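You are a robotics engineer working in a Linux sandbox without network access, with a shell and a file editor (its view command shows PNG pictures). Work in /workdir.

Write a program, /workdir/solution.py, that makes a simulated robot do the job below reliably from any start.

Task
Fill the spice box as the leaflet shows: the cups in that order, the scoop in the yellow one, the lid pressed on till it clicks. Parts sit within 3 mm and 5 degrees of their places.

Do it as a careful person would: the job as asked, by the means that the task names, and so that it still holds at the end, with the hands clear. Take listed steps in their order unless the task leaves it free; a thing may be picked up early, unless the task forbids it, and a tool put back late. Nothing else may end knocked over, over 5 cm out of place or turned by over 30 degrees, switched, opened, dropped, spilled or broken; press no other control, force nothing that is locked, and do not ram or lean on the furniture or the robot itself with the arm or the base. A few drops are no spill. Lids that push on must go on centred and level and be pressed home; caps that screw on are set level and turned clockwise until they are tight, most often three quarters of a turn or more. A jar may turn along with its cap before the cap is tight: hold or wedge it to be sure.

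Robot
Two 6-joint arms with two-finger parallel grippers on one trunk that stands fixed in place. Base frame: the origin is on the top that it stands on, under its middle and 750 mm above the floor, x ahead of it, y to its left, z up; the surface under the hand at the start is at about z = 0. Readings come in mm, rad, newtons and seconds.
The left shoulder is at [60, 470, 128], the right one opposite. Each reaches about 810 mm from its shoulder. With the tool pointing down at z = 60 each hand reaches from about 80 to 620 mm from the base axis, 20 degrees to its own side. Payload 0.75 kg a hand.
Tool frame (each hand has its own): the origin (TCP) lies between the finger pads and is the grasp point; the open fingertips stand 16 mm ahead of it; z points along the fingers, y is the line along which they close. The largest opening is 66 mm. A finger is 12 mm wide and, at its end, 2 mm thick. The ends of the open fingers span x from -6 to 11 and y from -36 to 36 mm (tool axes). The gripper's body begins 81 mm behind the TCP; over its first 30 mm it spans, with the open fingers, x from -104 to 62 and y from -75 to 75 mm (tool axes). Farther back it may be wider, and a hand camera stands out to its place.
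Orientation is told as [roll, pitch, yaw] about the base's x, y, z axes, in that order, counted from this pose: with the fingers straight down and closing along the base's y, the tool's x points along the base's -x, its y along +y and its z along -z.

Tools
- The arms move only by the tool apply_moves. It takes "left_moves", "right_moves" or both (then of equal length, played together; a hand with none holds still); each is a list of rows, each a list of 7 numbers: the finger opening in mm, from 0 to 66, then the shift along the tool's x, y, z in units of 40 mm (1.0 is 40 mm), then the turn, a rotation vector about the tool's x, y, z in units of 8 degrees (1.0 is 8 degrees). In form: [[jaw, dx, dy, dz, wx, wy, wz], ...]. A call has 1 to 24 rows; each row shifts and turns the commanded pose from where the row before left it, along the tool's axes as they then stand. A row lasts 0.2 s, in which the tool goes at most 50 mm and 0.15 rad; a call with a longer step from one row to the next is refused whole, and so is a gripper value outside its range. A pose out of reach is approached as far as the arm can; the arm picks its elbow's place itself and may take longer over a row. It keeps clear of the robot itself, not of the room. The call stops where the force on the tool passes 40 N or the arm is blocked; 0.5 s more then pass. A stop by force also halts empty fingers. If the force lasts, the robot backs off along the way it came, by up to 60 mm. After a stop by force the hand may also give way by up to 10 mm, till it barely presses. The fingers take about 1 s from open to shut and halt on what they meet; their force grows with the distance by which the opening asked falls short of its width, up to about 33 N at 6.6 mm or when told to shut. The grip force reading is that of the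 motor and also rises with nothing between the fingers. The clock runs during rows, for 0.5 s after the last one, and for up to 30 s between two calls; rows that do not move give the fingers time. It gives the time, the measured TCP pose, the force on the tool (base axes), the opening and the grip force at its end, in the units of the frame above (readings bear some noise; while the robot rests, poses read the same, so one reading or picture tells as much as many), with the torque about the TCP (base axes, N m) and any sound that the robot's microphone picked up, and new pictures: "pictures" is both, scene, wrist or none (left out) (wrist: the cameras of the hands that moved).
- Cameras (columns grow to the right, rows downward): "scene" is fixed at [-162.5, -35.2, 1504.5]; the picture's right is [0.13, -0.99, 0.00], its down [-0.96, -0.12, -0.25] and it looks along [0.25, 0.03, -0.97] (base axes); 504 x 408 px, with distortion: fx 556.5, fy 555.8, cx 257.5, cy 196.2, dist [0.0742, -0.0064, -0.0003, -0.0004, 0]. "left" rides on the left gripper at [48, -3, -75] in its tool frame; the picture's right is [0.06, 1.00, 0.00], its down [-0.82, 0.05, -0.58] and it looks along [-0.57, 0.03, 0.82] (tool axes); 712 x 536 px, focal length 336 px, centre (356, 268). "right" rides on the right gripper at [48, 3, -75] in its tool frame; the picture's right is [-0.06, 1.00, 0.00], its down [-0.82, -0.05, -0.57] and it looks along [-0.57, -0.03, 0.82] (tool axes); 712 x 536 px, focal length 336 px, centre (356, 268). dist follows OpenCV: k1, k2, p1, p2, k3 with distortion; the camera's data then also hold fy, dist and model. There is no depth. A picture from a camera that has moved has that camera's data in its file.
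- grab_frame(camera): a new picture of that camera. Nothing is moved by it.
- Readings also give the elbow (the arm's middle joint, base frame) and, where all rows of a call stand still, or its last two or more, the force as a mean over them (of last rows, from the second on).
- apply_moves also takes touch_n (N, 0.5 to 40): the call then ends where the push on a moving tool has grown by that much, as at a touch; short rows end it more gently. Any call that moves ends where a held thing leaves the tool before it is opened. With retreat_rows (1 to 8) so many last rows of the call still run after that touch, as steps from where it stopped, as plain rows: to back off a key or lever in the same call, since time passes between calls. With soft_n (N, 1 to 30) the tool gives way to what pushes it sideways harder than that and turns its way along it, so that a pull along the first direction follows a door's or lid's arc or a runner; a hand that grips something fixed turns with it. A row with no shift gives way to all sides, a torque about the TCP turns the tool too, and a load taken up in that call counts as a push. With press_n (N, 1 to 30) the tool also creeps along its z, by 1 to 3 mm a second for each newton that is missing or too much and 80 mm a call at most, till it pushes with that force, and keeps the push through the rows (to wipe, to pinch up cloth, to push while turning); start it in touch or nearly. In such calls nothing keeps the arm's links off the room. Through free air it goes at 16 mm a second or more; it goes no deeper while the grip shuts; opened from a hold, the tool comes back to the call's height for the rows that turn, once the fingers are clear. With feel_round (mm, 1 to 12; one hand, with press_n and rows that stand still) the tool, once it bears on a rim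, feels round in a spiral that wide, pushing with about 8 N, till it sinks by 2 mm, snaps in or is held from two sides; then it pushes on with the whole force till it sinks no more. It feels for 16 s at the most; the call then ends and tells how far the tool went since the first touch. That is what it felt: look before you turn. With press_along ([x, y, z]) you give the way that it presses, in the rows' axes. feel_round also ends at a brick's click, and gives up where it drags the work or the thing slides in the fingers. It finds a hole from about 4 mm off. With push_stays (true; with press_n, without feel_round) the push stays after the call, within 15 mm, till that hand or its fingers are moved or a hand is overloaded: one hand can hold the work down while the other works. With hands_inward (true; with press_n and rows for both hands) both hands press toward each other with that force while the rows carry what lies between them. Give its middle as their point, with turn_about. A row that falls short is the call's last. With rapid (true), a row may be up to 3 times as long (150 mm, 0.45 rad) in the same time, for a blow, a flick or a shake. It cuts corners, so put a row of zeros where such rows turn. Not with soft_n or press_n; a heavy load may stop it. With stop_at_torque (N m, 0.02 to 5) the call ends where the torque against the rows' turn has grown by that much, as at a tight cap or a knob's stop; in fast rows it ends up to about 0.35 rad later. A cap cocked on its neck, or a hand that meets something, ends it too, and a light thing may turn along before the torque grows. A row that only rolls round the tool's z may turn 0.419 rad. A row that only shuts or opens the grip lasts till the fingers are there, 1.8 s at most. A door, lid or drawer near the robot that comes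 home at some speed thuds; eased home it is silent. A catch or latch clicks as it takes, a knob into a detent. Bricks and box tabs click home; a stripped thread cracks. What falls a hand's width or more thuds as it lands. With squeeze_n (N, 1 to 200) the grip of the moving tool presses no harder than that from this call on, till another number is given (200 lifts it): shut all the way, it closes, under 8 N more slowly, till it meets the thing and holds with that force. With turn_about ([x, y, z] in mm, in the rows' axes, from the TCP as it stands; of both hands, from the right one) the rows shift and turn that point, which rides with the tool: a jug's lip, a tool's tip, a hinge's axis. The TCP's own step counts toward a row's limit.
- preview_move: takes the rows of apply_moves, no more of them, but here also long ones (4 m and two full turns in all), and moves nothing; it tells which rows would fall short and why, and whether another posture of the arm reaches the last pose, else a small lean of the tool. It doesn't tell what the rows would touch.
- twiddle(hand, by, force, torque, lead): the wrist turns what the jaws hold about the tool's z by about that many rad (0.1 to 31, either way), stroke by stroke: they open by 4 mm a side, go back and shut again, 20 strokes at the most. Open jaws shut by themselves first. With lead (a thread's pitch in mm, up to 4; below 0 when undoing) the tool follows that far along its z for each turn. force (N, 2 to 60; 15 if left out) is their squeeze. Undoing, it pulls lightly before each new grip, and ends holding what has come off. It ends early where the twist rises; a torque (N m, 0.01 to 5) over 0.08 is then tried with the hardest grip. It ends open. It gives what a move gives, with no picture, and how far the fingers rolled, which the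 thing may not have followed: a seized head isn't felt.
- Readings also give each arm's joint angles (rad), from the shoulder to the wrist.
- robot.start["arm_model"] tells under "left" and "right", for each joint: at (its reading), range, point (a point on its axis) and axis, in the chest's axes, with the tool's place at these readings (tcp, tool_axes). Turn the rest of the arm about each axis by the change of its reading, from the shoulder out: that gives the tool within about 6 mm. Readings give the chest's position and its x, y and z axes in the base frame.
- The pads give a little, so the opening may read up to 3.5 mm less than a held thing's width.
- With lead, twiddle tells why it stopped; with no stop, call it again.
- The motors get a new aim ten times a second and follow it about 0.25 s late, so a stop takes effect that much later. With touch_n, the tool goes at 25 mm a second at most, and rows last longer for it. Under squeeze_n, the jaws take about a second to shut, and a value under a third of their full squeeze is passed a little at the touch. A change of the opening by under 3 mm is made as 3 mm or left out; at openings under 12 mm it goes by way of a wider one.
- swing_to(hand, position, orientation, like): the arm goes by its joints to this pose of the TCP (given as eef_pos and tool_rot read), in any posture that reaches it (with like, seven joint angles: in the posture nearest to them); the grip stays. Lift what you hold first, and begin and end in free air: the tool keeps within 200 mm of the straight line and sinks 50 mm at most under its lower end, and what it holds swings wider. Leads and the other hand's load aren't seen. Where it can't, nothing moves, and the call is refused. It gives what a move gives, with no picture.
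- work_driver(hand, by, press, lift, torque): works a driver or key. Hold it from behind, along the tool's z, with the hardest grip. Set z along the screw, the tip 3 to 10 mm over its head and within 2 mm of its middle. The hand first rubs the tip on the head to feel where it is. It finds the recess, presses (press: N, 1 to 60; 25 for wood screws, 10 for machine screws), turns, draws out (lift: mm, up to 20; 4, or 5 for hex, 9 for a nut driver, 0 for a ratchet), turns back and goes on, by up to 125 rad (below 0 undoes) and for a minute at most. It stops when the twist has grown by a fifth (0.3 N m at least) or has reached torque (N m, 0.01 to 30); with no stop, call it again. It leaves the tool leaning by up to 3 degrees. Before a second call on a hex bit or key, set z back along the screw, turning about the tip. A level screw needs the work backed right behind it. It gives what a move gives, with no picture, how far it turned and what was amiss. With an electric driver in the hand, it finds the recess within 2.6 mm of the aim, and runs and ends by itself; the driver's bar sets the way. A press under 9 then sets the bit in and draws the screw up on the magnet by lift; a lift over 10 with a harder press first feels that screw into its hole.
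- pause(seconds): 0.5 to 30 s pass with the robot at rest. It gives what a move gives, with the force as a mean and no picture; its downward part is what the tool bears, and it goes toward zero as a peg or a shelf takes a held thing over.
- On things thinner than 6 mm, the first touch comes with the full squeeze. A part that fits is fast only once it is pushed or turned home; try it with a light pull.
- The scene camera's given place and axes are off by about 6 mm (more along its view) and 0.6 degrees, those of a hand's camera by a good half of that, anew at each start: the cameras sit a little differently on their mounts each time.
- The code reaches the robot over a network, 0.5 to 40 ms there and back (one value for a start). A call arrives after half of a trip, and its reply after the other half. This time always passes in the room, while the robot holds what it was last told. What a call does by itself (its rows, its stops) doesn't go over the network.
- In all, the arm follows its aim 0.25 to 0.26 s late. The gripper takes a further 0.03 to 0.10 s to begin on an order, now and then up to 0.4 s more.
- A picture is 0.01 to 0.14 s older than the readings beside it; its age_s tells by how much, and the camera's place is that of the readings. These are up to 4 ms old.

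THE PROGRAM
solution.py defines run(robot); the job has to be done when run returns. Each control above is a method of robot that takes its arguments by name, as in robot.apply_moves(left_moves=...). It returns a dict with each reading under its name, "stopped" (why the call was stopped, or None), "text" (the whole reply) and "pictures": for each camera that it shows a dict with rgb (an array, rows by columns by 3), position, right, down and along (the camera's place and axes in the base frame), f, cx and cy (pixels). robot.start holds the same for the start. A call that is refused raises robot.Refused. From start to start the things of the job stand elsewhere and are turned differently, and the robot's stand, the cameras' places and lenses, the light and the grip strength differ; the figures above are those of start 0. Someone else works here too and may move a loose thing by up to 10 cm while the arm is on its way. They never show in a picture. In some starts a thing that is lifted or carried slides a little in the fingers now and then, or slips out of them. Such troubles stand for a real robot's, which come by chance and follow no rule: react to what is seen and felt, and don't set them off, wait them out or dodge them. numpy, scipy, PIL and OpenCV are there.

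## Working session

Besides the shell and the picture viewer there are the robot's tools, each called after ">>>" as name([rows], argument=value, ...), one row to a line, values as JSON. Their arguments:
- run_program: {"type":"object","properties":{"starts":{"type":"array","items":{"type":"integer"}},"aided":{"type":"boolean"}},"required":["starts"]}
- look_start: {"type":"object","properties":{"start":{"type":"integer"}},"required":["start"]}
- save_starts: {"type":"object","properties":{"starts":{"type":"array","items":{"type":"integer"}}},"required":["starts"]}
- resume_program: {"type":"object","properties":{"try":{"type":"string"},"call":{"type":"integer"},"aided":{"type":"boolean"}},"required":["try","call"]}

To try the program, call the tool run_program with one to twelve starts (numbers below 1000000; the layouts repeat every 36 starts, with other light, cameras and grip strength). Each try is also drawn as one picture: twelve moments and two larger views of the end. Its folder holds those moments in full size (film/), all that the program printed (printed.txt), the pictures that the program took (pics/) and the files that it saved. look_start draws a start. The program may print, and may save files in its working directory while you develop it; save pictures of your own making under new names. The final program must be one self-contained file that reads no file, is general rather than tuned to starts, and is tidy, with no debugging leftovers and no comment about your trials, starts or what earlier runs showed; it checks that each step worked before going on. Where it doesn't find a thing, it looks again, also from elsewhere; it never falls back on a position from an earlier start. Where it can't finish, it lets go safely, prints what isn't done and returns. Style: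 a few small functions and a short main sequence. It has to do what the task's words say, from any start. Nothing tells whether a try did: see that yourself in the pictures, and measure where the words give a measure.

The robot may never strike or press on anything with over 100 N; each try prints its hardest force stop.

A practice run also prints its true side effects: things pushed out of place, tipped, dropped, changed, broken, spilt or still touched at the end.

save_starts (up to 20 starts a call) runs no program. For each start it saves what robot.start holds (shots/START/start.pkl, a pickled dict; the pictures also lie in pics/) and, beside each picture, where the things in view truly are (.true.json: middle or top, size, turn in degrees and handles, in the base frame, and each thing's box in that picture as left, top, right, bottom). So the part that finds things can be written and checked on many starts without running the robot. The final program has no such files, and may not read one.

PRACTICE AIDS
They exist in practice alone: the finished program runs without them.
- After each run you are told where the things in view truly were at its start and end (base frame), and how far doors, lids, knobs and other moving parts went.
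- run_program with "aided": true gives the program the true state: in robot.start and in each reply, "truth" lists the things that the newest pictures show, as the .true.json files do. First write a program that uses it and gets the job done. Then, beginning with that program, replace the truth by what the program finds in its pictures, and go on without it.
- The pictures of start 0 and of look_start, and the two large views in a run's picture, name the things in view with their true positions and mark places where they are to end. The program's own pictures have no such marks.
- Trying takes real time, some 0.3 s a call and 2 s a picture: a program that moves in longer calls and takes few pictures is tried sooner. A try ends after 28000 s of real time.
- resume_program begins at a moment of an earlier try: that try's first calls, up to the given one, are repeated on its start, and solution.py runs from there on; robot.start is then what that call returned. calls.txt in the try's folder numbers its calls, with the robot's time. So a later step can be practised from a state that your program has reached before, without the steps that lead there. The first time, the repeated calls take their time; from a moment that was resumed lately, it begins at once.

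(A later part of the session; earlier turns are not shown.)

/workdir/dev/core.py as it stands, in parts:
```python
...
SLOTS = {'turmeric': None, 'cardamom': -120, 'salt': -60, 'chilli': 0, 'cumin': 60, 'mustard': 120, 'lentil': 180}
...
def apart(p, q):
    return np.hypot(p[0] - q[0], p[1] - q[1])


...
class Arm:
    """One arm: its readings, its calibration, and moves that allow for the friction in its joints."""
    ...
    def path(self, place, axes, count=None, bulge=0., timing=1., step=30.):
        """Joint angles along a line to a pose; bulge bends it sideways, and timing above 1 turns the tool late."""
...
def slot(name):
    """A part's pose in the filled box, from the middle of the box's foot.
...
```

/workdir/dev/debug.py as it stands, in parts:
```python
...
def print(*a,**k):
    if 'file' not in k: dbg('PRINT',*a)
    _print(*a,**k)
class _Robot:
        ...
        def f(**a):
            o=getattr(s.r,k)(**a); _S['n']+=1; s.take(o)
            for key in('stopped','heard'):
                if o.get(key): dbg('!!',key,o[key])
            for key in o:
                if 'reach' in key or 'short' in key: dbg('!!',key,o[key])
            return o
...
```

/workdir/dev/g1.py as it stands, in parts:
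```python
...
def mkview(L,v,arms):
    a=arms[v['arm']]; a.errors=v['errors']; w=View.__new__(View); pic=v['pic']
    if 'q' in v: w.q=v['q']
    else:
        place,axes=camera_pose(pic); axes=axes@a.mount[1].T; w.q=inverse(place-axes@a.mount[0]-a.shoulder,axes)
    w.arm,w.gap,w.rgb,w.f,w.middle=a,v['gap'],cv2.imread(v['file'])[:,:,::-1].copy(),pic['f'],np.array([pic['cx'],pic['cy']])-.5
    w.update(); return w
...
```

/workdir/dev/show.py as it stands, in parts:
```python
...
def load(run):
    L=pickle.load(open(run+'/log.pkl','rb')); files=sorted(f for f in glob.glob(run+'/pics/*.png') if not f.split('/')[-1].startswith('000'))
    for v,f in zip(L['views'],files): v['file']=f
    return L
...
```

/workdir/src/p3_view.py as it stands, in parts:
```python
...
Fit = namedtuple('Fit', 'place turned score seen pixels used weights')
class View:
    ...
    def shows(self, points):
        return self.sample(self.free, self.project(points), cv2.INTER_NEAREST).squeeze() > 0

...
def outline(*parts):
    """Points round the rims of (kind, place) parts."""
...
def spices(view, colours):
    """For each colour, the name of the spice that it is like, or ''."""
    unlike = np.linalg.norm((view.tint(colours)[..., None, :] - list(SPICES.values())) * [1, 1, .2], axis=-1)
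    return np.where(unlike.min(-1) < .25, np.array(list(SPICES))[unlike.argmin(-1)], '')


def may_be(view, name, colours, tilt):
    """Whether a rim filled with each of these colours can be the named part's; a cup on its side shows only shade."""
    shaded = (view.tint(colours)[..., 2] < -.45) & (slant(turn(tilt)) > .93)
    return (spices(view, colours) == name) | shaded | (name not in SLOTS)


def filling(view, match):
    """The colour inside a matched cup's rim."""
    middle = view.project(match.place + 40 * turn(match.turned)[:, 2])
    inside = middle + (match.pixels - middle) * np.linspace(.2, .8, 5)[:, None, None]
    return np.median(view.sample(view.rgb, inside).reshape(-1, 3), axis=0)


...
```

View /workdir/pics/show.png

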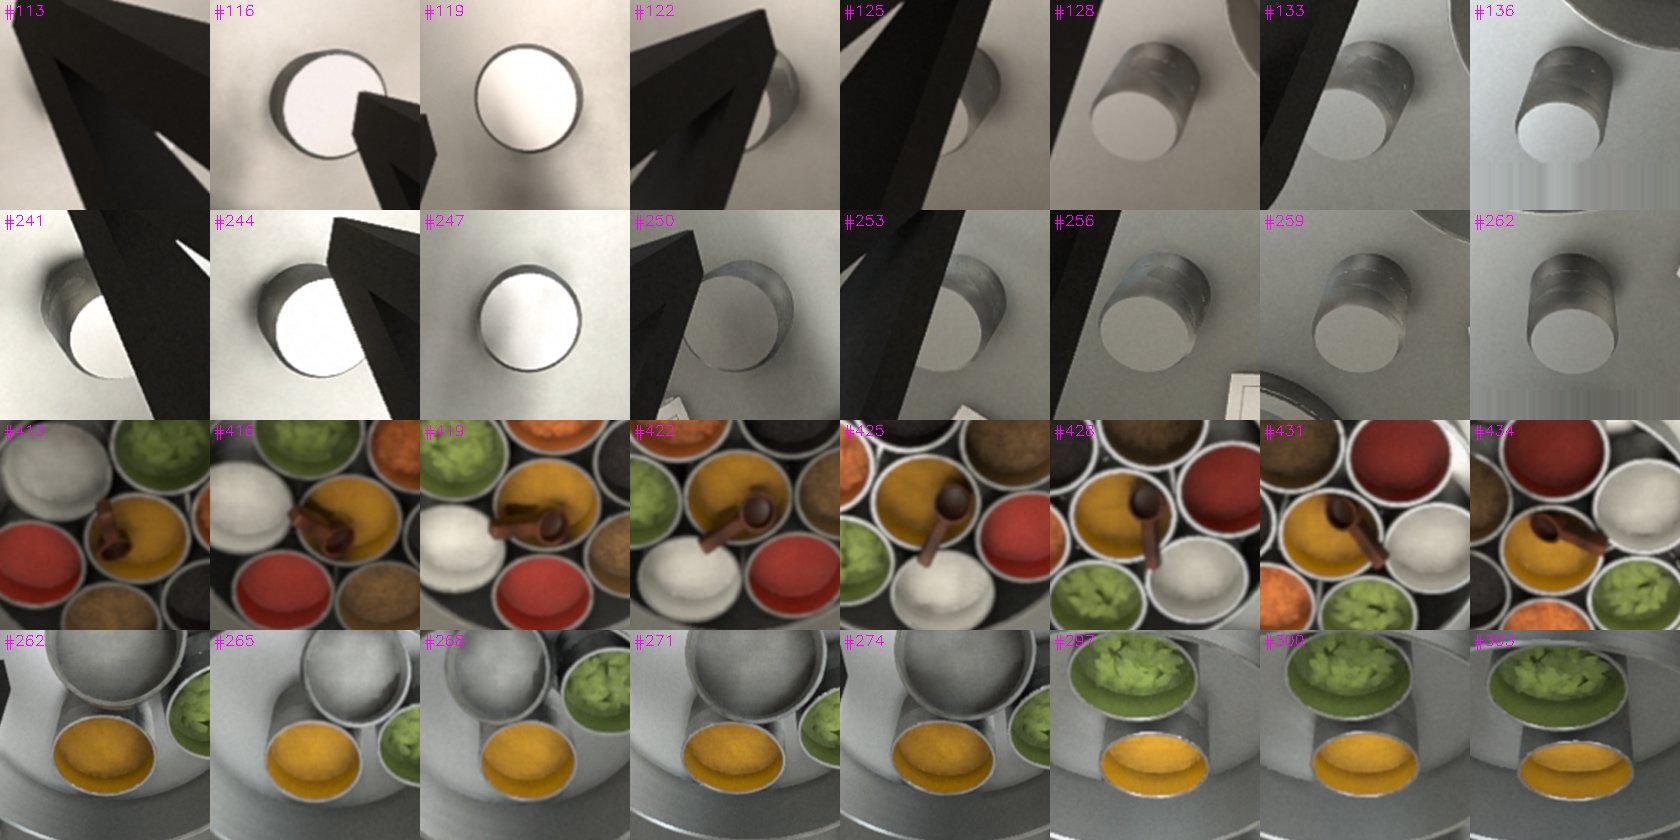

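```bash
cd /workdir; cat > dev/k3.py <<'E'
import sys,glob; sys.path.insert(0,'/workdir/dev')
from g1 import *
import collections
C=collections.Counter(); S=[]
for run in sorted(x for r in sys.argv[1:] for x in glob.glob('/workdir/runs/%s_*'%r)):
    L=load(run); arms={n:Arm(types.SimpleNamespace(start=L['start']),n) for n in('left','right')}
    for v in L['views']:
        if not any(f[3]==6 for f in v['fits']): continue
        T={n:np.array(t['centre']) for n,t in v['truth'].items()}; w=None
        rim=[f for f in v['fits'] if f[3]==6][0]; mid=rim[1]
        for s,p,sp,re,m in v['fits']:
            if re!=12 or len(s[0])!=48: continue
            m=Fit(*m); name=min(SLOTS,key=lambda n:apart(p-mid,slot(n).place)); off=apart(T[name]-T['box'],p-mid)
            w=w or mkview(L,v,arms)
            vis=w.shows(outline(('cup',p)).points).mean()
            ok=m.score>.31 and m.seen>.45 and bool(may_be(w,name,filling(w,m),None))
            C[round(vis,1),ok]+=1
            if ok: S.append(m.score)
            if not ok and vis>.5: print(run[-12:],v['n'],name,'off %.1f vis %.2f score %.2f seen %.2f'%(off,vis,m.score,m.seen),spices(w,filling(w,m)) if m.pixels is not None else '')
print(sorted((float(k[0]),k[1],n) for k,n in C.items())); print(np.percentile(S,[0,.5,2,10,50]).round(2).tolist())
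E
python3 dev/k3.py 025 026 027 028 029 | tail -50
```

```text
/025_start65 413 turmeric off 0.4 vis 0.52 score 0.88 seen 0.52 
/025_start65 426 turmeric off 0.6 vis 0.52 score 0.87 seen 0.52 
/025_start67 422 turmeric off 0.7 vis 1.00 score 0.78 seen 1.00 
/025_start67 427 turmeric off 0.7 vis 0.88 score 0.78 seen 0.88 
/025_start67 443 turmeric off 0.9 vis 0.88 score 0.77 seen 0.88 
/025_start67 448 turmeric off 0.9 vis 1.00 score 0.78 seen 1.00 
/025_start85 460 turmeric off 0.4 vis 1.00 score 0.72 seen 1.00 
/025_start91 402 turmeric off 0.2 vis 1.00 score 0.83 seen 1.00 
026_start121 411 turmeric off 0.5 vis 1.00 score 0.73 seen 1.00 
/026_start44 405 turmeric off 1.6 vis 1.00 score 0.85 seen 1.00 
/026_start85 435 turmeric off 1.3 vis 1.00 score 0.73 seen 1.00 
027_start108 367 turmeric off 1.6 vis 1.00 score 0.74 seen 1.00 
027_start109 388 turmeric off 2.1 vis 1.00 score 0.70 seen 1.00 
027_start110 394 turmeric off 0.3 vis 1.00 score 0.74 seen 1.00 
027_start111 407 turmeric off 1.2 vis 1.00 score 0.74 seen 1.00 
027_start112 388 turmeric off 1.0 vis 1.00 score 0.81 seen 1.00 
027_start112 391 turmeric off 1.4 vis 0.58 score 0.89 seen 0.58 
027_start112 394 turmeric off 1.3 vis 0.56 score 0.87 seen 0.56 
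027_start112 409 turmeric off 1.1 vis 0.60 score 0.86 seen 0.60 
027_start112 412 turmeric off 1.6 vis 0.73 score 0.88 seen 0.71 cumin
027_start114 377 turmeric off 1.2 vis 1.00 score 0.90 seen 1.00 
027_start116 414 turmeric off 1.3 vis 1.00 score 0.84 seen 1.00 
027_start116 471 turmeric off 1.1 vis 1.00 score 0.84 seen 1.00 
027_start117 411 turmeric off 0.5 vis 1.00 score 0.82 seen 1.00 
027_start118 390 turmeric off 0.6 vis 1.00 score 0.85 seen 1.00 
027_start119 367 turmeric off 1.5 vis 1.00 score 0.80 seen 1.00 cumin
028_start113 509 turmeric off 0.5 vis 1.00 score 0.73 seen 1.00 
028_start113 509 cardamom off 1.2 vis 0.71 score 0.79 seen 0.71 
028_start113 509 salt off 0.5 vis 0.65 score 0.67 seen 0.65 
028_start113 509 chilli off 0.7 vis 1.00 score 0.81 seen 1.00 
028_start113 509 mustard off 0.4 vis 0.65 score 0.66 seen 0.62 
028_start113 626 turmeric off 0.5 vis 1.00 score 0.74 seen 1.00 
028_start113 631 turmeric off 1.4 vis 0.79 score 0.79 seen 0.79 
028_start113 634 turmeric off 0.6 vis 0.65 score 0.76 seen 0.62 
028_start113 645 turmeric off 1.1 vis 0.77 score 0.78 seen 0.77 
028_start113 650 turmeric off 0.7 vis 0.79 score 0.86 seen 0.79 cumin
028_start113 653 turmeric off 0.7 vis 1.00 score 0.79 seen 1.00 
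028_start113 656 lentil off 1.0 vis 0.67 score 0.67 seen 0.69 mustard
028_start113 656 turmeric off 0.6 vis 1.00 score 0.73 seen 1.00 
028_start113 671 turmeric off 0.8 vis 1.00 score 0.75 seen 1.00 
028_start113 676 turmeric off 1.7 vis 0.73 score 0.76 seen 0.75 
028_start115 576 turmeric off 1.0 vis 1.00 score 0.73 seen 1.00 
028_start120 499 turmeric off 1.0 vis 1.00 score 0.84 seen 1.00 
029_start115 196 turmeric off 14.0 vis 1.00 score 0.16 seen 1.00 turmeric
029_start115 262 salt off 9.9 vis 1.00 score 0.30 seen 1.00 salt
029_start115 364 salt off 0.4 vis 0.67 score 0.66 seen 0.69 mustard
029_start122 491 turmeric off 0.6 vis 1.00 score 0.83 seen 1.00 
029_start124 426 turmeric off 1.3 vis 1.00 score 0.77 seen 1.00 
[(0.0, False, 23), (0.1, False, 8), (0.2, False, 7), (0.3, False, 7), (0.4, np.False_, 24), (0.4, True, 2), (0.5, False, 7), (0.5, True, 54), (0.6, False, 6), (0.6, True, 167), (0.7, False, 8), (0.7, True, 202), (0.8, False, 3), (0.8, True, 190), (0.9, False, 2), (0.9, True, 96), (1.0, False, 40), (1.0, True, 834)]
[0.42, 0.48, 0.54, 0.64, 0.8]
```

```bash
cd /workdir; wc -l src/*.py; cat dev/build.sh; cat dev/debug.py; cat src/p5_job.py
```

```text
  120 src/p1_head.py
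  168 src/p2_arm.py
  353 src/p3_view.py
  118 src/p4_plan.py
  485 src/p5_job.py
 1244 total
#!/bin/bash
cd /workdir; cat src/p1_head.py src/p2_arm.py src/p3_view.py src/p4_plan.py src/p5_job.py > dev/core.py
if [ "$1" = final ]; then cp dev/core.py solution.py; else cat dev/core.py dev/debug.py > solution.py; fi
python3 -m py_compile solution.py && wc -l dev/core.py
python3 dev/lint.py


# ================================================================ development only
import pickle, traceback, functools, os
np.set_printoptions(precision=2,suppress=True,linewidth=220)
_OUT=open('out.txt','w'); _S={'t':0,'n':0,'truth':{},'depth':0,'views':[],'moves':[]}
def dbg(*a): print('%4.0f #%d'%(_S['t'],_S['n']),' '*_S['depth'],*a,file=_OUT,flush=True)
_print=print
def print(*a,**k):
    if 'file' not in k: dbg('PRINT',*a)
    _print(*a,**k)
class _Robot:
    def __init__(s,r): s.r=r; s.start=r.start; s.Refused=r.Refused; s.take(r.start)
    def take(s,o):
        _S['t']=o.get('t',_S['t'])
        for t in o.get('truth') or []: _S['truth'][t['name'].replace('spice ','').replace('box lid','lid').replace(' cup','')]=t
    def __getattr__(s,k):
        def f(**a):
            o=getattr(s.r,k)(**a); _S['n']+=1; s.take(o)
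            for key in('stopped','heard'):
                if o.get(key): dbg('!!',key,o[key])
            for key in o:
                if 'reach' in key or 'short' in key: dbg('!!',key,o[key])
            return o
        return f
def _wrap(owner,name,show,always=False):
    g=owner if isinstance(owner,dict) else None
    f=g[name] if g else getattr(owner,name)
    @functools.wraps(f)
    def w(*a,**k):
        if always: dbg('>',name,*[x for x in a if isinstance(x,str)])
        _S['depth']+=always
        try: r=f(*a,**k)
        finally: _S['depth']-=always
        if show:
            try: m=show(r,*a,**k)
            except Exception as e: m=['(debug failed)',repr(e)]
            if m: dbg(name,*m)
        return r
    if g: g[name]=w
    else: setattr(owner,name,w)
def _T(n):
    t=_S['truth'].get(n); return None if t is None else np.array([*t['centre'][:2],t['centre'][2]-SIZE[kind_of(n)][1]/2])
def _rel():
    b=_T('box'); o=[]
    for n in PARTS:
        if _T(n) is not None and b is not None and apart(_T(n),b)<89: o.append('%s%s%s'%(n[:4],(_T(n)-b-slot(n).place).round(1),'' if not _S['truth'][n]['tilt'] else 't%d'%_S['truth'][n]['tilt'])+(' yaw %d'%_S['truth'][n]['yaw'] if n=='scoop' else ''))
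    return ' '.join(o)
def _look(v,arm):
    _S['views'].append(dict(n=_S['n'],arm=arm.name,errors=arm.errors.copy(),gap=arm.read('finger_gap'),q=v.q,pic=dict(f=v.f,cx=v.middle[0]+.5,cy=v.middle[1]+.5),truth=dict(_S['truth']),fits=[],t=_S['t']))
    v.log=_S['views'][-1]; return ['view',len(_S['views'])-1,arm.name]
def _fit(m,view,shape,place,spread,reach=8,tilt=None):
    if hasattr(view,'log') and len(view.log['fits'])<80: view.log['fits'].append((shape,place,spread,reach,m))
    if reach in(14,20,6) and spread[0]<3 or reach==8 and len(shape.points)==96: return [len(shape.points),'reach',reach,'at',m.place,'shift',m.place-place,'tilt',np.degrees(m.turned).round(1),'score %.2f seen %.2f'%(m.score,m.seen)]
def _follow(r,arm,path,insist=False):
    q=arm.joints(); e=arm.pose(q)[0]-arm.pose(path[-1])[0]; _S['moves'].append((_S['n'],arm.name,insist,arm.aim_sure,arm.held_width,np.array(path),arm.aim.copy(),arm.way.copy(),q))
    return ['~' if insist else '',arm.name[0],len(path),arm.pose()[0].round(1),'e',(about_z(-q[0])@e).round(1),'x',((arm.aim-q-lead(q,arm.way))*1e3).round().astype(int),''.join('-0+'[int(w)+1] for w in arm.way),'F',arm.read('force')]
_wrap(Arm,'glide',lambda r,arm,goal,axes,ahead=np.zeros(3),*x,**k:[r,'miss',(arm.point(ahead)-goal).round(1),'tilt',np.degrees(turn_between(axes,arm.pose()[1])).round(1)])
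_wrap(Arm,'press',lambda r,arm,q,f:[f,arm.heard,arm.pose()[0].round(1),'F',arm.read('force'),(arm.joints()*1e3).round(1)])
_wrap(Arm,'look',_look); _wrap(globals(),'fit',_fit); _wrap(Arm,'follow',_follow)
_wrap(Arm,'grip',lambda r,a,*x:[x,'gap',a.read('finger_gap'),a.read('grasp_force'),a.pose()[0].round(1),'F',a.read('force')])
_wrap(globals(),'calibrate',lambda r,arms,g:[{x[0].name:len(x) for x in g}]+['\n      %s %s %s %s'%(a.name,np.degrees(a.errors[:6]).round(2),a.errors[6:12].round(1),np.degrees(a.errors[12:]).round(2)) for a in arms])
_wrap(Job,'note',lambda r,j,*s:['%s%s'%(n[:4],(j.loose[n].place-(_T(n) if _T(n) is not None else 0))[:2].round(1))+(' yaw %.1f/%s'%(np.degrees(j.loose[n].yaw),_S['truth'].get(n,{}).get('yaw')) if n=='scoop' else '') for n in r] or ['nothing'])
_wrap(Job,'plan',lambda p,j,n:[n,'cost %.1f'%p.cost,p.grasp.arm.name,'lean',round(np.degrees(p.grasp.lean)),'flip',round(np.degrees(p.grasp.flip)),'roll',round(np.degrees(p.grasp.roll)),'yaws',np.degrees([p.pick_yaw,p.put_yaw]).round(),'from',j.pose_of(n).place.round(),'to',p.target.place.round()])
_wrap(Job,'inspect',lambda r,j,v,n:[' '.join('%s%s'%(k[:4],(p.place-slot(k).place)[:2].round(1))+(' yaw %.1f'%np.degrees(p.yaw) if k=='scoop' else '') for k,p in j.seated.items()),'\n           TRUE',_rel()])
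for _n in('put_in','approach','line_up','search','park','nudge','survey'): _wrap(Job,_n,None,True)
_run=run
def run(robot):
    r=_Robot(robot)
    try: _run(r)
    except Exception as e: dbg(traceback.format_exc()); print('CRASH',repr(e))
    finally:
        dbg('END',_rel())
        for v in _S['views']: v['fits']=[(tuple(s),p,sp,re,tuple(m)) for s,p,sp,re,m in v['fits']]
        pickle.dump(dict(start=robot.start,views=_S['views'],moves=_S['moves']),open('log.pkl','wb'))


DROP=.45
if DROP:
    _carry=Job.carry; _dropped=set()
    def _carry_drop(self,name,plan,foot):
        arm=plan.grasp.arm
        if 'rng' not in _S: _S['rng']=np.random.default_rng(int(abs(self.arms[0].errors[:3].sum())*1e7))
        rng=_S['rng']
        if name in _dropped or not plan.target.place[2] or rng.random()>DROP or name in NODROP: _dropped.add(name); return _carry(self,name,plan,foot)
        _dropped.add(name); play=arm.play; count=[0]
        def dropping(rows,wait=1,**o):
            count[0]+=1
            if count[0]<2: return play(rows,wait,**o)
            del arm.play
            steps=np.linalg.norm(np.array(rows)[:,1:4],axis=1)*40; left=steps[::-1].cumsum()[::-1]
            d=rng.uniform(0,110) if rng.random()<.7 else rng.uniform(0,left[0]); k=int(np.argmin(abs(left-d)))
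            rows=rows[:k]+[[66.]+r[1:] for r in rows[k:k+3]]; arm.held_width=None; arm.opening=66.; dbg('DROP',name,'with %.0f to go at %.0f mm/s'%(left[k],steps[k]*5))
            play(rows); arm.opening=0; arm.aim,arm.aim_sure=arm.joints(),False
            raise Trouble('test drop')
        arm.play=dropping; _carry(self,name,plan,foot)
    Job.carry=_carry_drop; NODROP=()
    _wrap(Job,'search',lambda r,j,n:[n,j.pose_of(n).place.round(1),None if j.pose_of(n).tilt is None else np.degrees(j.pose_of(n).tilt).round(),'TRUE',_S['truth'].get(n)])

# ---------------------------------------------------------------- the job

# Survey poses of an arm, in degrees and mm: its bearing inward, the wrist's reach, the camera's bearing, the lean.
SURVEY = [(15, 290, -110, 20), (15, 290, -50, 20), (15, 290, 90, 20), (15, 420, 115, 0), (15, 420, -25, 20),
          (45, 420, 5, 20), (45, 420, 145, 0), (45, 290, 120, 20), (45, 290, -30, 20),
          (70, 290, -5, 20), (70, 290, 145, 20), (70, 420, 170, 0), (70, 420, 30, 20)]
REST = (5, 330, 5, 0)
PARTS = [*SLOTS, 'scoop', 'lid']
LAST_CUP = list(SLOTS)[-1]


def lookout(arm, bearing, reach, yaw, lean):
    """The tool's pose for a line of SURVEY."""
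    axes = tool_axes(-arm.side * np.radians(yaw), np.radians(lean))
    wrist = at_height(arm.shoulder, 250 + HAND) + reach * heading(-arm.side * np.radians(bearing))
    return wrist + HAND * axes[:, 2], axes


def slot(name):
    """A part's pose in the filled box, from the middle of the box's foot.

    The yaw of a ring cup is the hand's: toward that middle, with one finger turned clear of the cup before it.
    """
    seat = SEAT[kind_of(name)] * UP
    if SLOTS.get(name) is None:
        return Pose(seat, SCOOP_YAW if name == 'scoop' else None)
    bearing = np.radians(SLOTS[name])
    return Pose(seat + RING_RADIUS * heading(bearing), bearing + np.radians(180 if name == LAST_CUP else 189))


class Job:
    """What is known of the table, and the steps of the work."""

    def __init__(self, robot):
        self.arms = [Arm(robot, 'left'), Arm(robot, 'right')]
        self.at_work = set(self.arms)      # arms that are away from their rest
        self.loose = {}                    # poses of the box and of the parts outside it
        self.seated = {}                   # poses of the parts in the box, from its middle
        self.lost = {'box', *PARTS}        # what has to be looked for
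        self.in_hand = None                # the name, the plan and the foot (tool axes) of the part last gone for
        self.tins = []                     # places of the tins that share the table
        self.setbacks = Counter()          # how often each grasp has failed on each part
        self.back = np.inf                 # the x that the hands keep in front of; the leaflet stands behind it

    # -- getting about

    @property
    def box(self):
        return self.loose['box'].place

    def obstacles(self, *but):
        parts = [bounds(kind_of(name), pose) + [0, 0, 100 * (name in self.lost), 0]
                 for name, pose in self.loose.items() if name not in but]
        return np.array(ROBOT + parts + [bounds('tin', Pose(place)) for place in self.tins], float)

    def clear(self, arm):
        """Lift an empty hand over everything on the table."""
        lacking = 105 - arm.pose()[0][2]
        if lacking > 10:
            arm.rise(lacking)
        if arm.opening < 66:
            arm.grip(66)
        arm.renew_aim()

    def rest(self, arm):
        if arm in self.at_work:
            self.clear(arm)
            arm.follow(best_route(arm, *lookout(arm, *REST), self.obstacles(), self.back))
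            self.at_work.discard(arm)

    def travel(self, arm, place, axes):
        """Take an empty hand to a pose, with the other arm out of the way."""
        for other in self.at_work - {arm}:
            self.rest(other)
        self.at_work.add(arm)
        self.clear(arm)
        arm.follow(best_route(arm, place, axes, self.obstacles(), self.back))

    # -- finding things

    def floor(self, name, place):
        """The height that a part's foot has at a place."""
        inside = 'box' in self.loose and apart(place, self.box) < SIZE['box'][0]
        return SEAT.get(kind_of(name), 0.) * inside

    def record(self, name, pose):
        level = Pose(at_height(pose.place, self.floor(name, pose.place)), pose.yaw if name == 'scoop' else None)
        self.loose[name] = level if pose.tilt is None else pose
        self.seated.pop(name, None)
        self.lost.discard(name)
        if name == 'box' and self.back == np.inf:
            self.back = pose.place[0] + 110

    def pose_of(self, name):
        if name in self.seated:
            return Pose(self.box + self.seated[name].place, self.seated[name].yaw)
        return self.loose[name]

    def plausible(self, sighting):
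        """Whether a sighting stands at a fitting height, and is no picture on the leaflet nor the lid taken for the box."""
        name, place = sighting.name, sighting.pose.place
        if place[0] > self.back + 50 and abs(place[1] - self.box[1]) < 230 and sighting.match.score < .6:
            return False
        if name == 'box' and 'lid' not in self.lost and apart(place, self.pose_of('lid').place) < 100:
            return 'lid' in self.seated
        if sighting.pose.tilt is not None:
            return -7 < place[2] - SIZE[kind_of(name)][0] * slant(turn(sighting.pose.tilt)) < SIZE['box'][1] + 7
        return abs(place[2] - self.floor(name, place)) < 7

    def note(self, sightings):
        """Take loose parts' poses from two pictures that agree, or a clear one of the table; gives their names."""
        seen = set()
        for tin in sorted((s for s in sightings if s.name == 'tin' and s.match.score > .55), key=lambda s: s.match.score):
            self.tins = [place for place in self.tins if apart(place, tin.pose.place) > 60] + [tin.pose.place]
        for name in (name for name in ('lid', 'box', 'scoop', *SLOTS) if name not in self.seated):
            group = agreeing([s for s in sightings if self.plausible(s)], name, 6)
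            level = [s for s in group if s.pose.tilt is None]
            if len(group) > 1 or any(s.match.score > .6 and not self.floor(name, s.pose.place) for s in level):
                self.record(name, max(level or group, key=clearness).pose)
                seen.add(name)
        return seen

    def survey(self):
        """Look over the table with both hands, calibrate the arms by those pictures and find the parts."""
        views = []
        for arm in self.arms:
            for line in SURVEY:
                self.travel(arm, *lookout(arm, *line))
                views.append(arm.look())
        for kinds, spread, within in ((('cup', 'lid'), (15, 15, .06, 0), 70), (('cup', 'lid', 'box'), (4, 2.5, .01, 0), 8)):
            sightings = [s for view in views for kind in kinds for s in sight(view, kind, 0., spread)]
            groups = [agreeing(sightings, name, within) for name in (*SLOTS, 'lid', 'box')]
            if sum(len(group) > 2 for group in groups) < 4:
                raise Failure('too few parts in sight to calibrate by')
            calibrate(self.arms, [group for group in groups if len(group) > 1])
            for view in views:
                view.update()
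        self.note([s for view in views for s in sight_all(view)])

    def lookouts(self, place):
        """Arms and poses to look from: those in reach round a place, then those of the survey, nearest first."""
        for arm in sorted(self.arms, key=lambda arm: apart(arm.shoulder, place)):
            ring = [(at_height(place, 190) - 145 * heading(yaw), tool_axes(yaw, .35)) for yaw in np.arange(0, 6.2, .63)]
            for tool in sorted(ring, key=lambda tool: arm.solve(*tool)[5]):
                if strain(arm, *tool, hand_points(66), self.obstacles(), self.back) < 2:
                    yield arm, *tool
        survey = [(arm, *lookout(arm, *line)) for arm in self.arms for line in SURVEY]
        yield from sorted(survey, key=lambda l: apart(l[1] - 60 * l[2][:, 0], place))

    def search(self, name):
        """Look for a part from all sides of where it was last, then from the survey poses."""
        if name in self.seated:
            self.loose[name] = self.pose_of(name)
            del self.seated[name]
        last = self.loose[name].place if name in self.loose else np.array([250., 0., 0.])
        sightings = []
        for arm, place, axes in self.lookouts(last):
            self.travel(arm, place, axes)
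            sightings += sight_all(arm.look(), name)
< truncated lines 271-290 >
...  self.record('box', Pose(middle))
        return middle

    def inspect(self, view, name):
        """Measure anew where the parts in the box sit; the named one has to be seen there."""
        self.lost.add(name)
        middle = self.find_box(view)
        rim = fit(view, outline(('box', np.zeros(3))), middle, (1, 1, 0, 0), 6)
        middle = (middle + 2 * rim.place) / 3 if rim.score > .4 else middle
        for part, pose in self.seated.items():
            found = track(view, part, Pose(middle + pose.place, pose.yaw))
            if found:
                self.seated[part] = Pose(at_height(found.place - middle, pose.place[2]), found.yaw)
                self.lost.discard(part)
        if name in self.lost:
            raise Trouble(f'the {name} is not in its place')

    def look_again(self, arm, name):
        """Check a part's pose from close by; gives how far it was off."""
        before, view = self.pose_of(name), arm.look()
        if name in self.seated:
            self.inspect(view, name)
        else:
            seen, found = self.note(sight_all(view)), track(view, name, before)
            if found:
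                self.record(name, found)
            elif name not in seen:
                self.lost.add(name)
                return np.inf
        after = self.pose_of(name)
        return apart(before.place, after.place) + (20 * abs(wrap(after.yaw - before.yaw)) if name == 'scoop' else 0)

    # -- places in the box

    def goal(self, name):
        """Where a part is to sit, from the box's middle; the scoop goes halfway with the cup that it lies in."""
        return slot(name).place + (at_height(self.seated['turmeric'].place, 0) / 2 if name == 'scoop' else 0)

    def off_by(self, name):
        """How far a seated part is from its slot, as a share of what is allowed."""
        pose = self.seated[name]
        turned = abs(wrap(pose.yaw - SCOOP_YAW)) if name == 'scoop' else 0
        return max(apart(pose.place, self.goal(name)) / 3, turned / np.radians(5))

    def roomiest(self, name):
        """The place near a cup's slot that leaves most room to the wall and to the cups around."""
        goal = slot(name).place
        others = np.array([pose.place[:2] for part, pose in self.seated.items() if part != name]).reshape(-1, 2)

        def merit(shift):
            place = goal[:2] + shift
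            room = min(58.5 - np.hypot(*place), *(np.hypot(*(others - place).T) - 56), 1.2)
            return room - .25 * np.hypot(*shift)

        return goal + at_height(max(product(np.arange(-2, 2.1, .25), repeat=2), key=merit), 0)

    # -- handling

    def leg(self, name, kind, source, target):
        """The best plan for one arm to take a part from source to target."""
        choices = {grasp: 5 * self.setbacks[name, grasp] ** 2 for grasp in grasps(self.arms, kind, source, target)}
        obstacles = [self.obstacles(name, 'box' if pose.place[2] else None) for pose in (source, target)]
        if kind == 'cup' and source.place[2]:
            wall = [(*(self.box + 88 * heading(a))[:2], 1, SIZE['box'][1]) for a in np.radians(np.arange(0, 360, 4))]
            cups = [bounds('cup', self.pose_of(part)) for part in self.seated if part != name]
            obstacles = np.vstack([obstacles[0], *wall, *cups, TABLE]), np.vstack([obstacles[1], TABLE])
        return direct_plan(choices, source, target, obstacles, self.back, 40 if name == LAST_CUP and target.place[2] else 6)

    def plan(self, name):
        """How to take a part to its slot, or to a free spot first if it lies askew or no arm can do both ends well."""
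        kind, source, target = kind_of(name), self.pose_of(name), Pose(self.box + slot(name).place, slot(name).yaw)
        best = self.leg(name, kind, source, target)
        total = best.cost if source.tilt is None else np.inf
        if total > 12 and name not in self.seated:
            for place in free_spots(kind, self.obstacles(name), self.back):
                spot = Pose(place, target.yaw if kind == 'scoop' else None)
                first = self.leg(name, kind, source, spot)
                cost = first.cost + 8 + (apart(place, source.place) + apart(place, target.place)) / 200
                if cost < total:
                    cost += self.leg(name, kind, spot, target).cost
                    best, total = (first, cost) if cost < total else (best, total)
        return best

    def stance(self, name, plan, above=0.):
        """The tool's pose so far above its grasp on a part, and out to the side that the part is tilted to."""
        pose = Pose(self.box + slot(name).place) if plan.grasp.kind == 'rim' else self.pose_of(name)
        place, axes = grasp_pose(plan.grasp, pose, pose.yaw + plan.grasp.flip if name == 'scoop' else plan.pick_yaw)
        return place + above * at_height(.7 * turn(pose.tilt)[:, 2], 1), axes

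    def strain_at(self, name, plan, above, opening):
        obstacles = self.obstacles(name, 'box' if self.pose_of(name).place[2] else None)
        return strain(plan.grasp.arm, *self.stance(name, plan, above), hand_points(opening), obstacles, self.back)

    def hover(self, name, plan):
        """Go over a part and look at it; gives how far it was off."""
        if plan.cost > 100:
            raise Failure(f'the {name} is out of reach')
        self.in_hand = name, plan, None
        self.travel(plan.grasp.arm, *self.stance(name, plan, max(110 - self.stance(name, plan)[0][2], 40)))
        return self.look_again(plan.grasp.arm, name)

    def approach(self, name, plan):
        """Bring the fingers down to a part, looking twice on the way; gives False if the plan no longer fits."""
        arm, kind, pose = plan.grasp.arm, plan.grasp.kind, self.pose_of(name)
        in_box = pose.tilt is None and pose.place[2] > 0
        if self.hover(name, plan) > 15 or name in self.seated and self.off_by(name) < .5:
            return False
        lowest = max(bounds(kind_of(name), pose)[3], SIZE['box'][1] * in_box) + 32 - self.stance(name, plan)[0][2]
        above = min(lowest + np.arange(0, 60, 10), key=lambda height: self.strain_at(name, plan, height, 66) + height / 10)
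        arm.move(*self.stance(name, plan, above), step=14)
        if self.look_again(arm, name) > 5 or self.strain_at(name, plan, 0, OPENING[kind]) > plan.cost + 4:
            return False
        opening = min(OPENING[kind], GRIP_WIDTH[kind] + 7) if in_box and kind != 'lid' else OPENING[kind]
        if opening < 66:
            arm.grip(opening)
        if not arm.glide(*self.stance(name, plan), level=.7 if in_box else 1.):
            raise Trouble(f'the fingers are blocked over the {name}')
        return True

    def grip(self, name, plan):
        """Shut the fingers on a part; gives its foot in tool axes."""
        arm, kind, pose = plan.grasp.arm, plan.grasp.kind, self.pose_of(name)
        if arm.read('force')[2] > 10:      # the fingertips rest on the table
            arm.rise(1)
        arm.grip(0, SQUEEZE[kind])
        if abs(arm.read('finger_gap') - GRIP_WIDTH[kind]) > 2.5:
            raise Trouble(f'the fingers missed the {name}')
        arm.held_width, (place, axes) = arm.read('finger_gap'), arm.pose()
        self.in_hand = name, plan, (pose.place - place) @ axes * [1, 0, 1]
        self.record(name, pose)
        return self.in_hand[2]

    def carry(self, name, plan, foot):
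        """Lift a gripped part and take it over the plan's target."""
        arm, axes = plan.grasp.arm, put_axes(plan)
        arm.rise(CARRY_HEIGHT + SIZE[kind_of(name)][0] * slant(arm.pose()[1] @ axes.T) - arm.point(foot)[2])
        arm.renew_aim()
        place = at_height(plan.target.place, CARRY_HEIGHT) - axes @ foot
        arm.follow(best_route(arm, place, axes, self.obstacles(name), self.back, SIZE[kind_of(name)][0]))
        arm.move(place - (CARRY_HEIGHT - 55) * UP, axes, 8)

    def park(self, name, plan, foot):
        """Set a gripped part on the free spot that is the plan's target."""
        arm, axes = plan.grasp.arm, put_axes(plan)
        self.carry(name, plan, foot)
        arm.move(plan.target.place + 14 * UP - axes @ foot, axes, 10)
        arm.glide(plan.target.place, axes, foot, level=3)
        arm.grip(OPENING[plan.grasp.kind])
        self.record(name, Pose(plan.target.place, plan.put_yaw - plan.grasp.flip))

    def line_up(self, arm, name, foot):
        """Hold a part level over its slot, by eye; gives its foot anew, the tool's axes and the box's middle."""
        for _ in range(4):
            view = arm.look()
            foot, tilt = held(view, kind_of(name), foot)
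            middle, axes = self.find_box(view), turn(-tilt) @ arm.pose()[1]
            target = middle + at_height(slot(name).place, 54)
            if np.linalg.norm(tilt) < .03 and apart(target, arm.point(foot)) < 5:
                break
            arm.move(target - axes @ foot, axes, 6)
        return foot, axes, middle

    def seat(self, arm, name, foot):
        """Lower a held part into its slot."""
        goal = self.goal(name) + (2 if name == 'lid' else .5) * UP
        entry = at_height(self.roomiest(name) if name in SLOTS else goal, 37)
        for _ in range(3):
            foot, axes, middle = self.line_up(arm, name, foot)
            if arm.glide(middle + entry, axes, foot, high=2.5, step=6) and arm.glide(middle + goal, axes, foot, .8):
                return
            arm.rise(56 - arm.point(foot)[2], 8)
        raise Trouble(f'the {name} does not go in')

    def transfer(self, name):
        """One go at taking a part to its slot, or nearer to it."""
        plan, was_seated = self.plan(name), name in self.seated
        if not self.approach(name, plan):
            return
        arm, foot = plan.grasp.arm, self.grip(name, plan)
        if was_seated:
            for above in (3, .5):
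                arm.glide(self.box + self.goal(name) + above * UP, put_axes(plan), foot)
        elif plan.target.place[2]:
            self.carry(name, plan, foot)
            self.seat(arm, name, foot)
        else:
            self.park(name, plan, foot)
            return
        if name == 'lid':
            press_home(arm)
        arm.grip(GRIP_WIDTH[plan.grasp.kind] + 5.5)
        del self.loose[name]
        self.seated[name] = slot(name)
        if name != 'lid':
            self.lost.add(name)
            self.clear(arm)
            self.inspect(arm.look(), name)

    def nudge(self, name):
        """Slide a seated cup to its slot by spreading the fingers inside its rim."""
        off = self.seated[name].place - slot(name).place
        place = Pose(self.box + slot(name).place, np.arctan2(off[1], off[0]) + np.pi / 2)
        plan = self.leg(name, 'rim', place, place)
        if self.approach(name, plan):
            arm = plan.grasp.arm
            arm.grip(GRIP_WIDTH['rim'])
            arm.grip(OPENING['rim'])
            self.clear(arm)
            self.inspect(arm.look(), name)

    def recover(self):
        """After trouble: park what a hand still holds; what it has lost has to be looked for."""
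        for arm in (arm for arm in self.arms if arm.opening == 0):
            name, plan, foot = self.in_hand
            if arm.held_width is None:
                arm.grip(GRIP_WIDTH[plan.grasp.kind] + 5.5)
                self.record(name, Pose(arm.pose()[0], 0.))
                self.lost.add(name)
                continue
            around, choices = self.obstacles(name), []
            for place in free_spots(kind_of(name), around, self.back):
                cost, yaw = best_yaw(plan.grasp, Pose(place), around, self.back)
                choices.append(Plan(cost + apart(place, arm.pose()[0]) / 100, plan.grasp, 0, yaw, Pose(place)))
            self.park(name, min(choices, key=lambda choice: choice.cost), foot)

    def next_step(self, name, leeway):
        """What has to be done next for a part to sit in the box, and those before it; None if nothing."""
        for part in ('box', *PARTS[:PARTS.index(name) + 1]):
            if part in self.lost:
                return self.search, part
            if part != 'box' and part not in self.seated:
                return self.transfer, part
        covered = {'scoop': ['turmeric'], 'lid': PARTS}.get(name, [])
        worst = max((part for part in self.seated if part not in covered), key=self.off_by, default=None)
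        if worst and self.off_by(worst) > leeway:
            return self.nudge if worst in SLOTS else self.transfer, worst

    def put_in(self, name):
        """Go on until a part sits in its slot."""
        corrections = 0
        for _ in range(24):
            try:
                self.recover()
                step = self.next_step(name, np.clip(.4 + .1 * corrections, .62, 1))
                if step is None:
                    return
                corrections += step[1] in self.seated
                step[0](step[1])
            except Trouble as trouble:
                print(f'{name}: {trouble}')
                if self.in_hand:
                    part, plan, foot = self.in_hand
                    self.setbacks[part, plan.grasp] += 4 if isinstance(trouble, OutOfReach) else foot is None
        raise Failure(f'the {name} could not be put in its place')

    def withdraw(self):
        """Put down whatever is held and take both hands away."""
        for _ in range(3):
            try:
                self.recover()
                for arm in self.arms:
                    self.rest(arm)
                return
            except Trouble as trouble:
                print(f'withdrawing: {trouble}')


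def held(view, kind, foot):
    """The held part's foot (tool axes) and its tilt, as the picture shows them; hides the part in the view."""
    place, axes = view.arm.pose(view.q)
    if kind == 'scoop':
        return foot, np.zeros(3)
    shape = outline((kind, np.zeros(3)))
    match = fit(view, shape, place + axes @ foot, (2, 3, .06, 0), 20)
    if match.score < .33 or np.linalg.norm(match.turned) > .25:
        raise Trouble(f'the {kind} is not as it should be in the fingers')
    if kind == 'cup':
        body = np.vstack([shape.points, shape.points * [1, 1, 0]]) * [1.08, 1.08, 1]
        view.hide(match.place + body @ turn(match.turned).T)
    return (match.place - place) @ axes, match.turned


def press_home(arm):
    """Press the held lid down, harder and harder, till it clicks."""
    def clicked():
        return 'snap' in arm.heard or 'click' in arm.heard

    touch = arm.joints()
    for force in range(8, 48, 4):
        if not clicked():
            arm.press(touch, force)
    arm.press(arm.joints(), 0)
    if not clicked():
        raise Trouble('the lid does not click')


def run(robot):
    job, to_do = Job(robot), list(PARTS)
    try:
        job.survey()
        while to_do:
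            job.put_in(to_do[0])
            to_do.pop(0)
    except (Trouble, Failure, robot.Refused) as reason:
        print(f'Stopped: {reason}. Not done: {", ".join(to_do)}.')
    job.withdraw()
```

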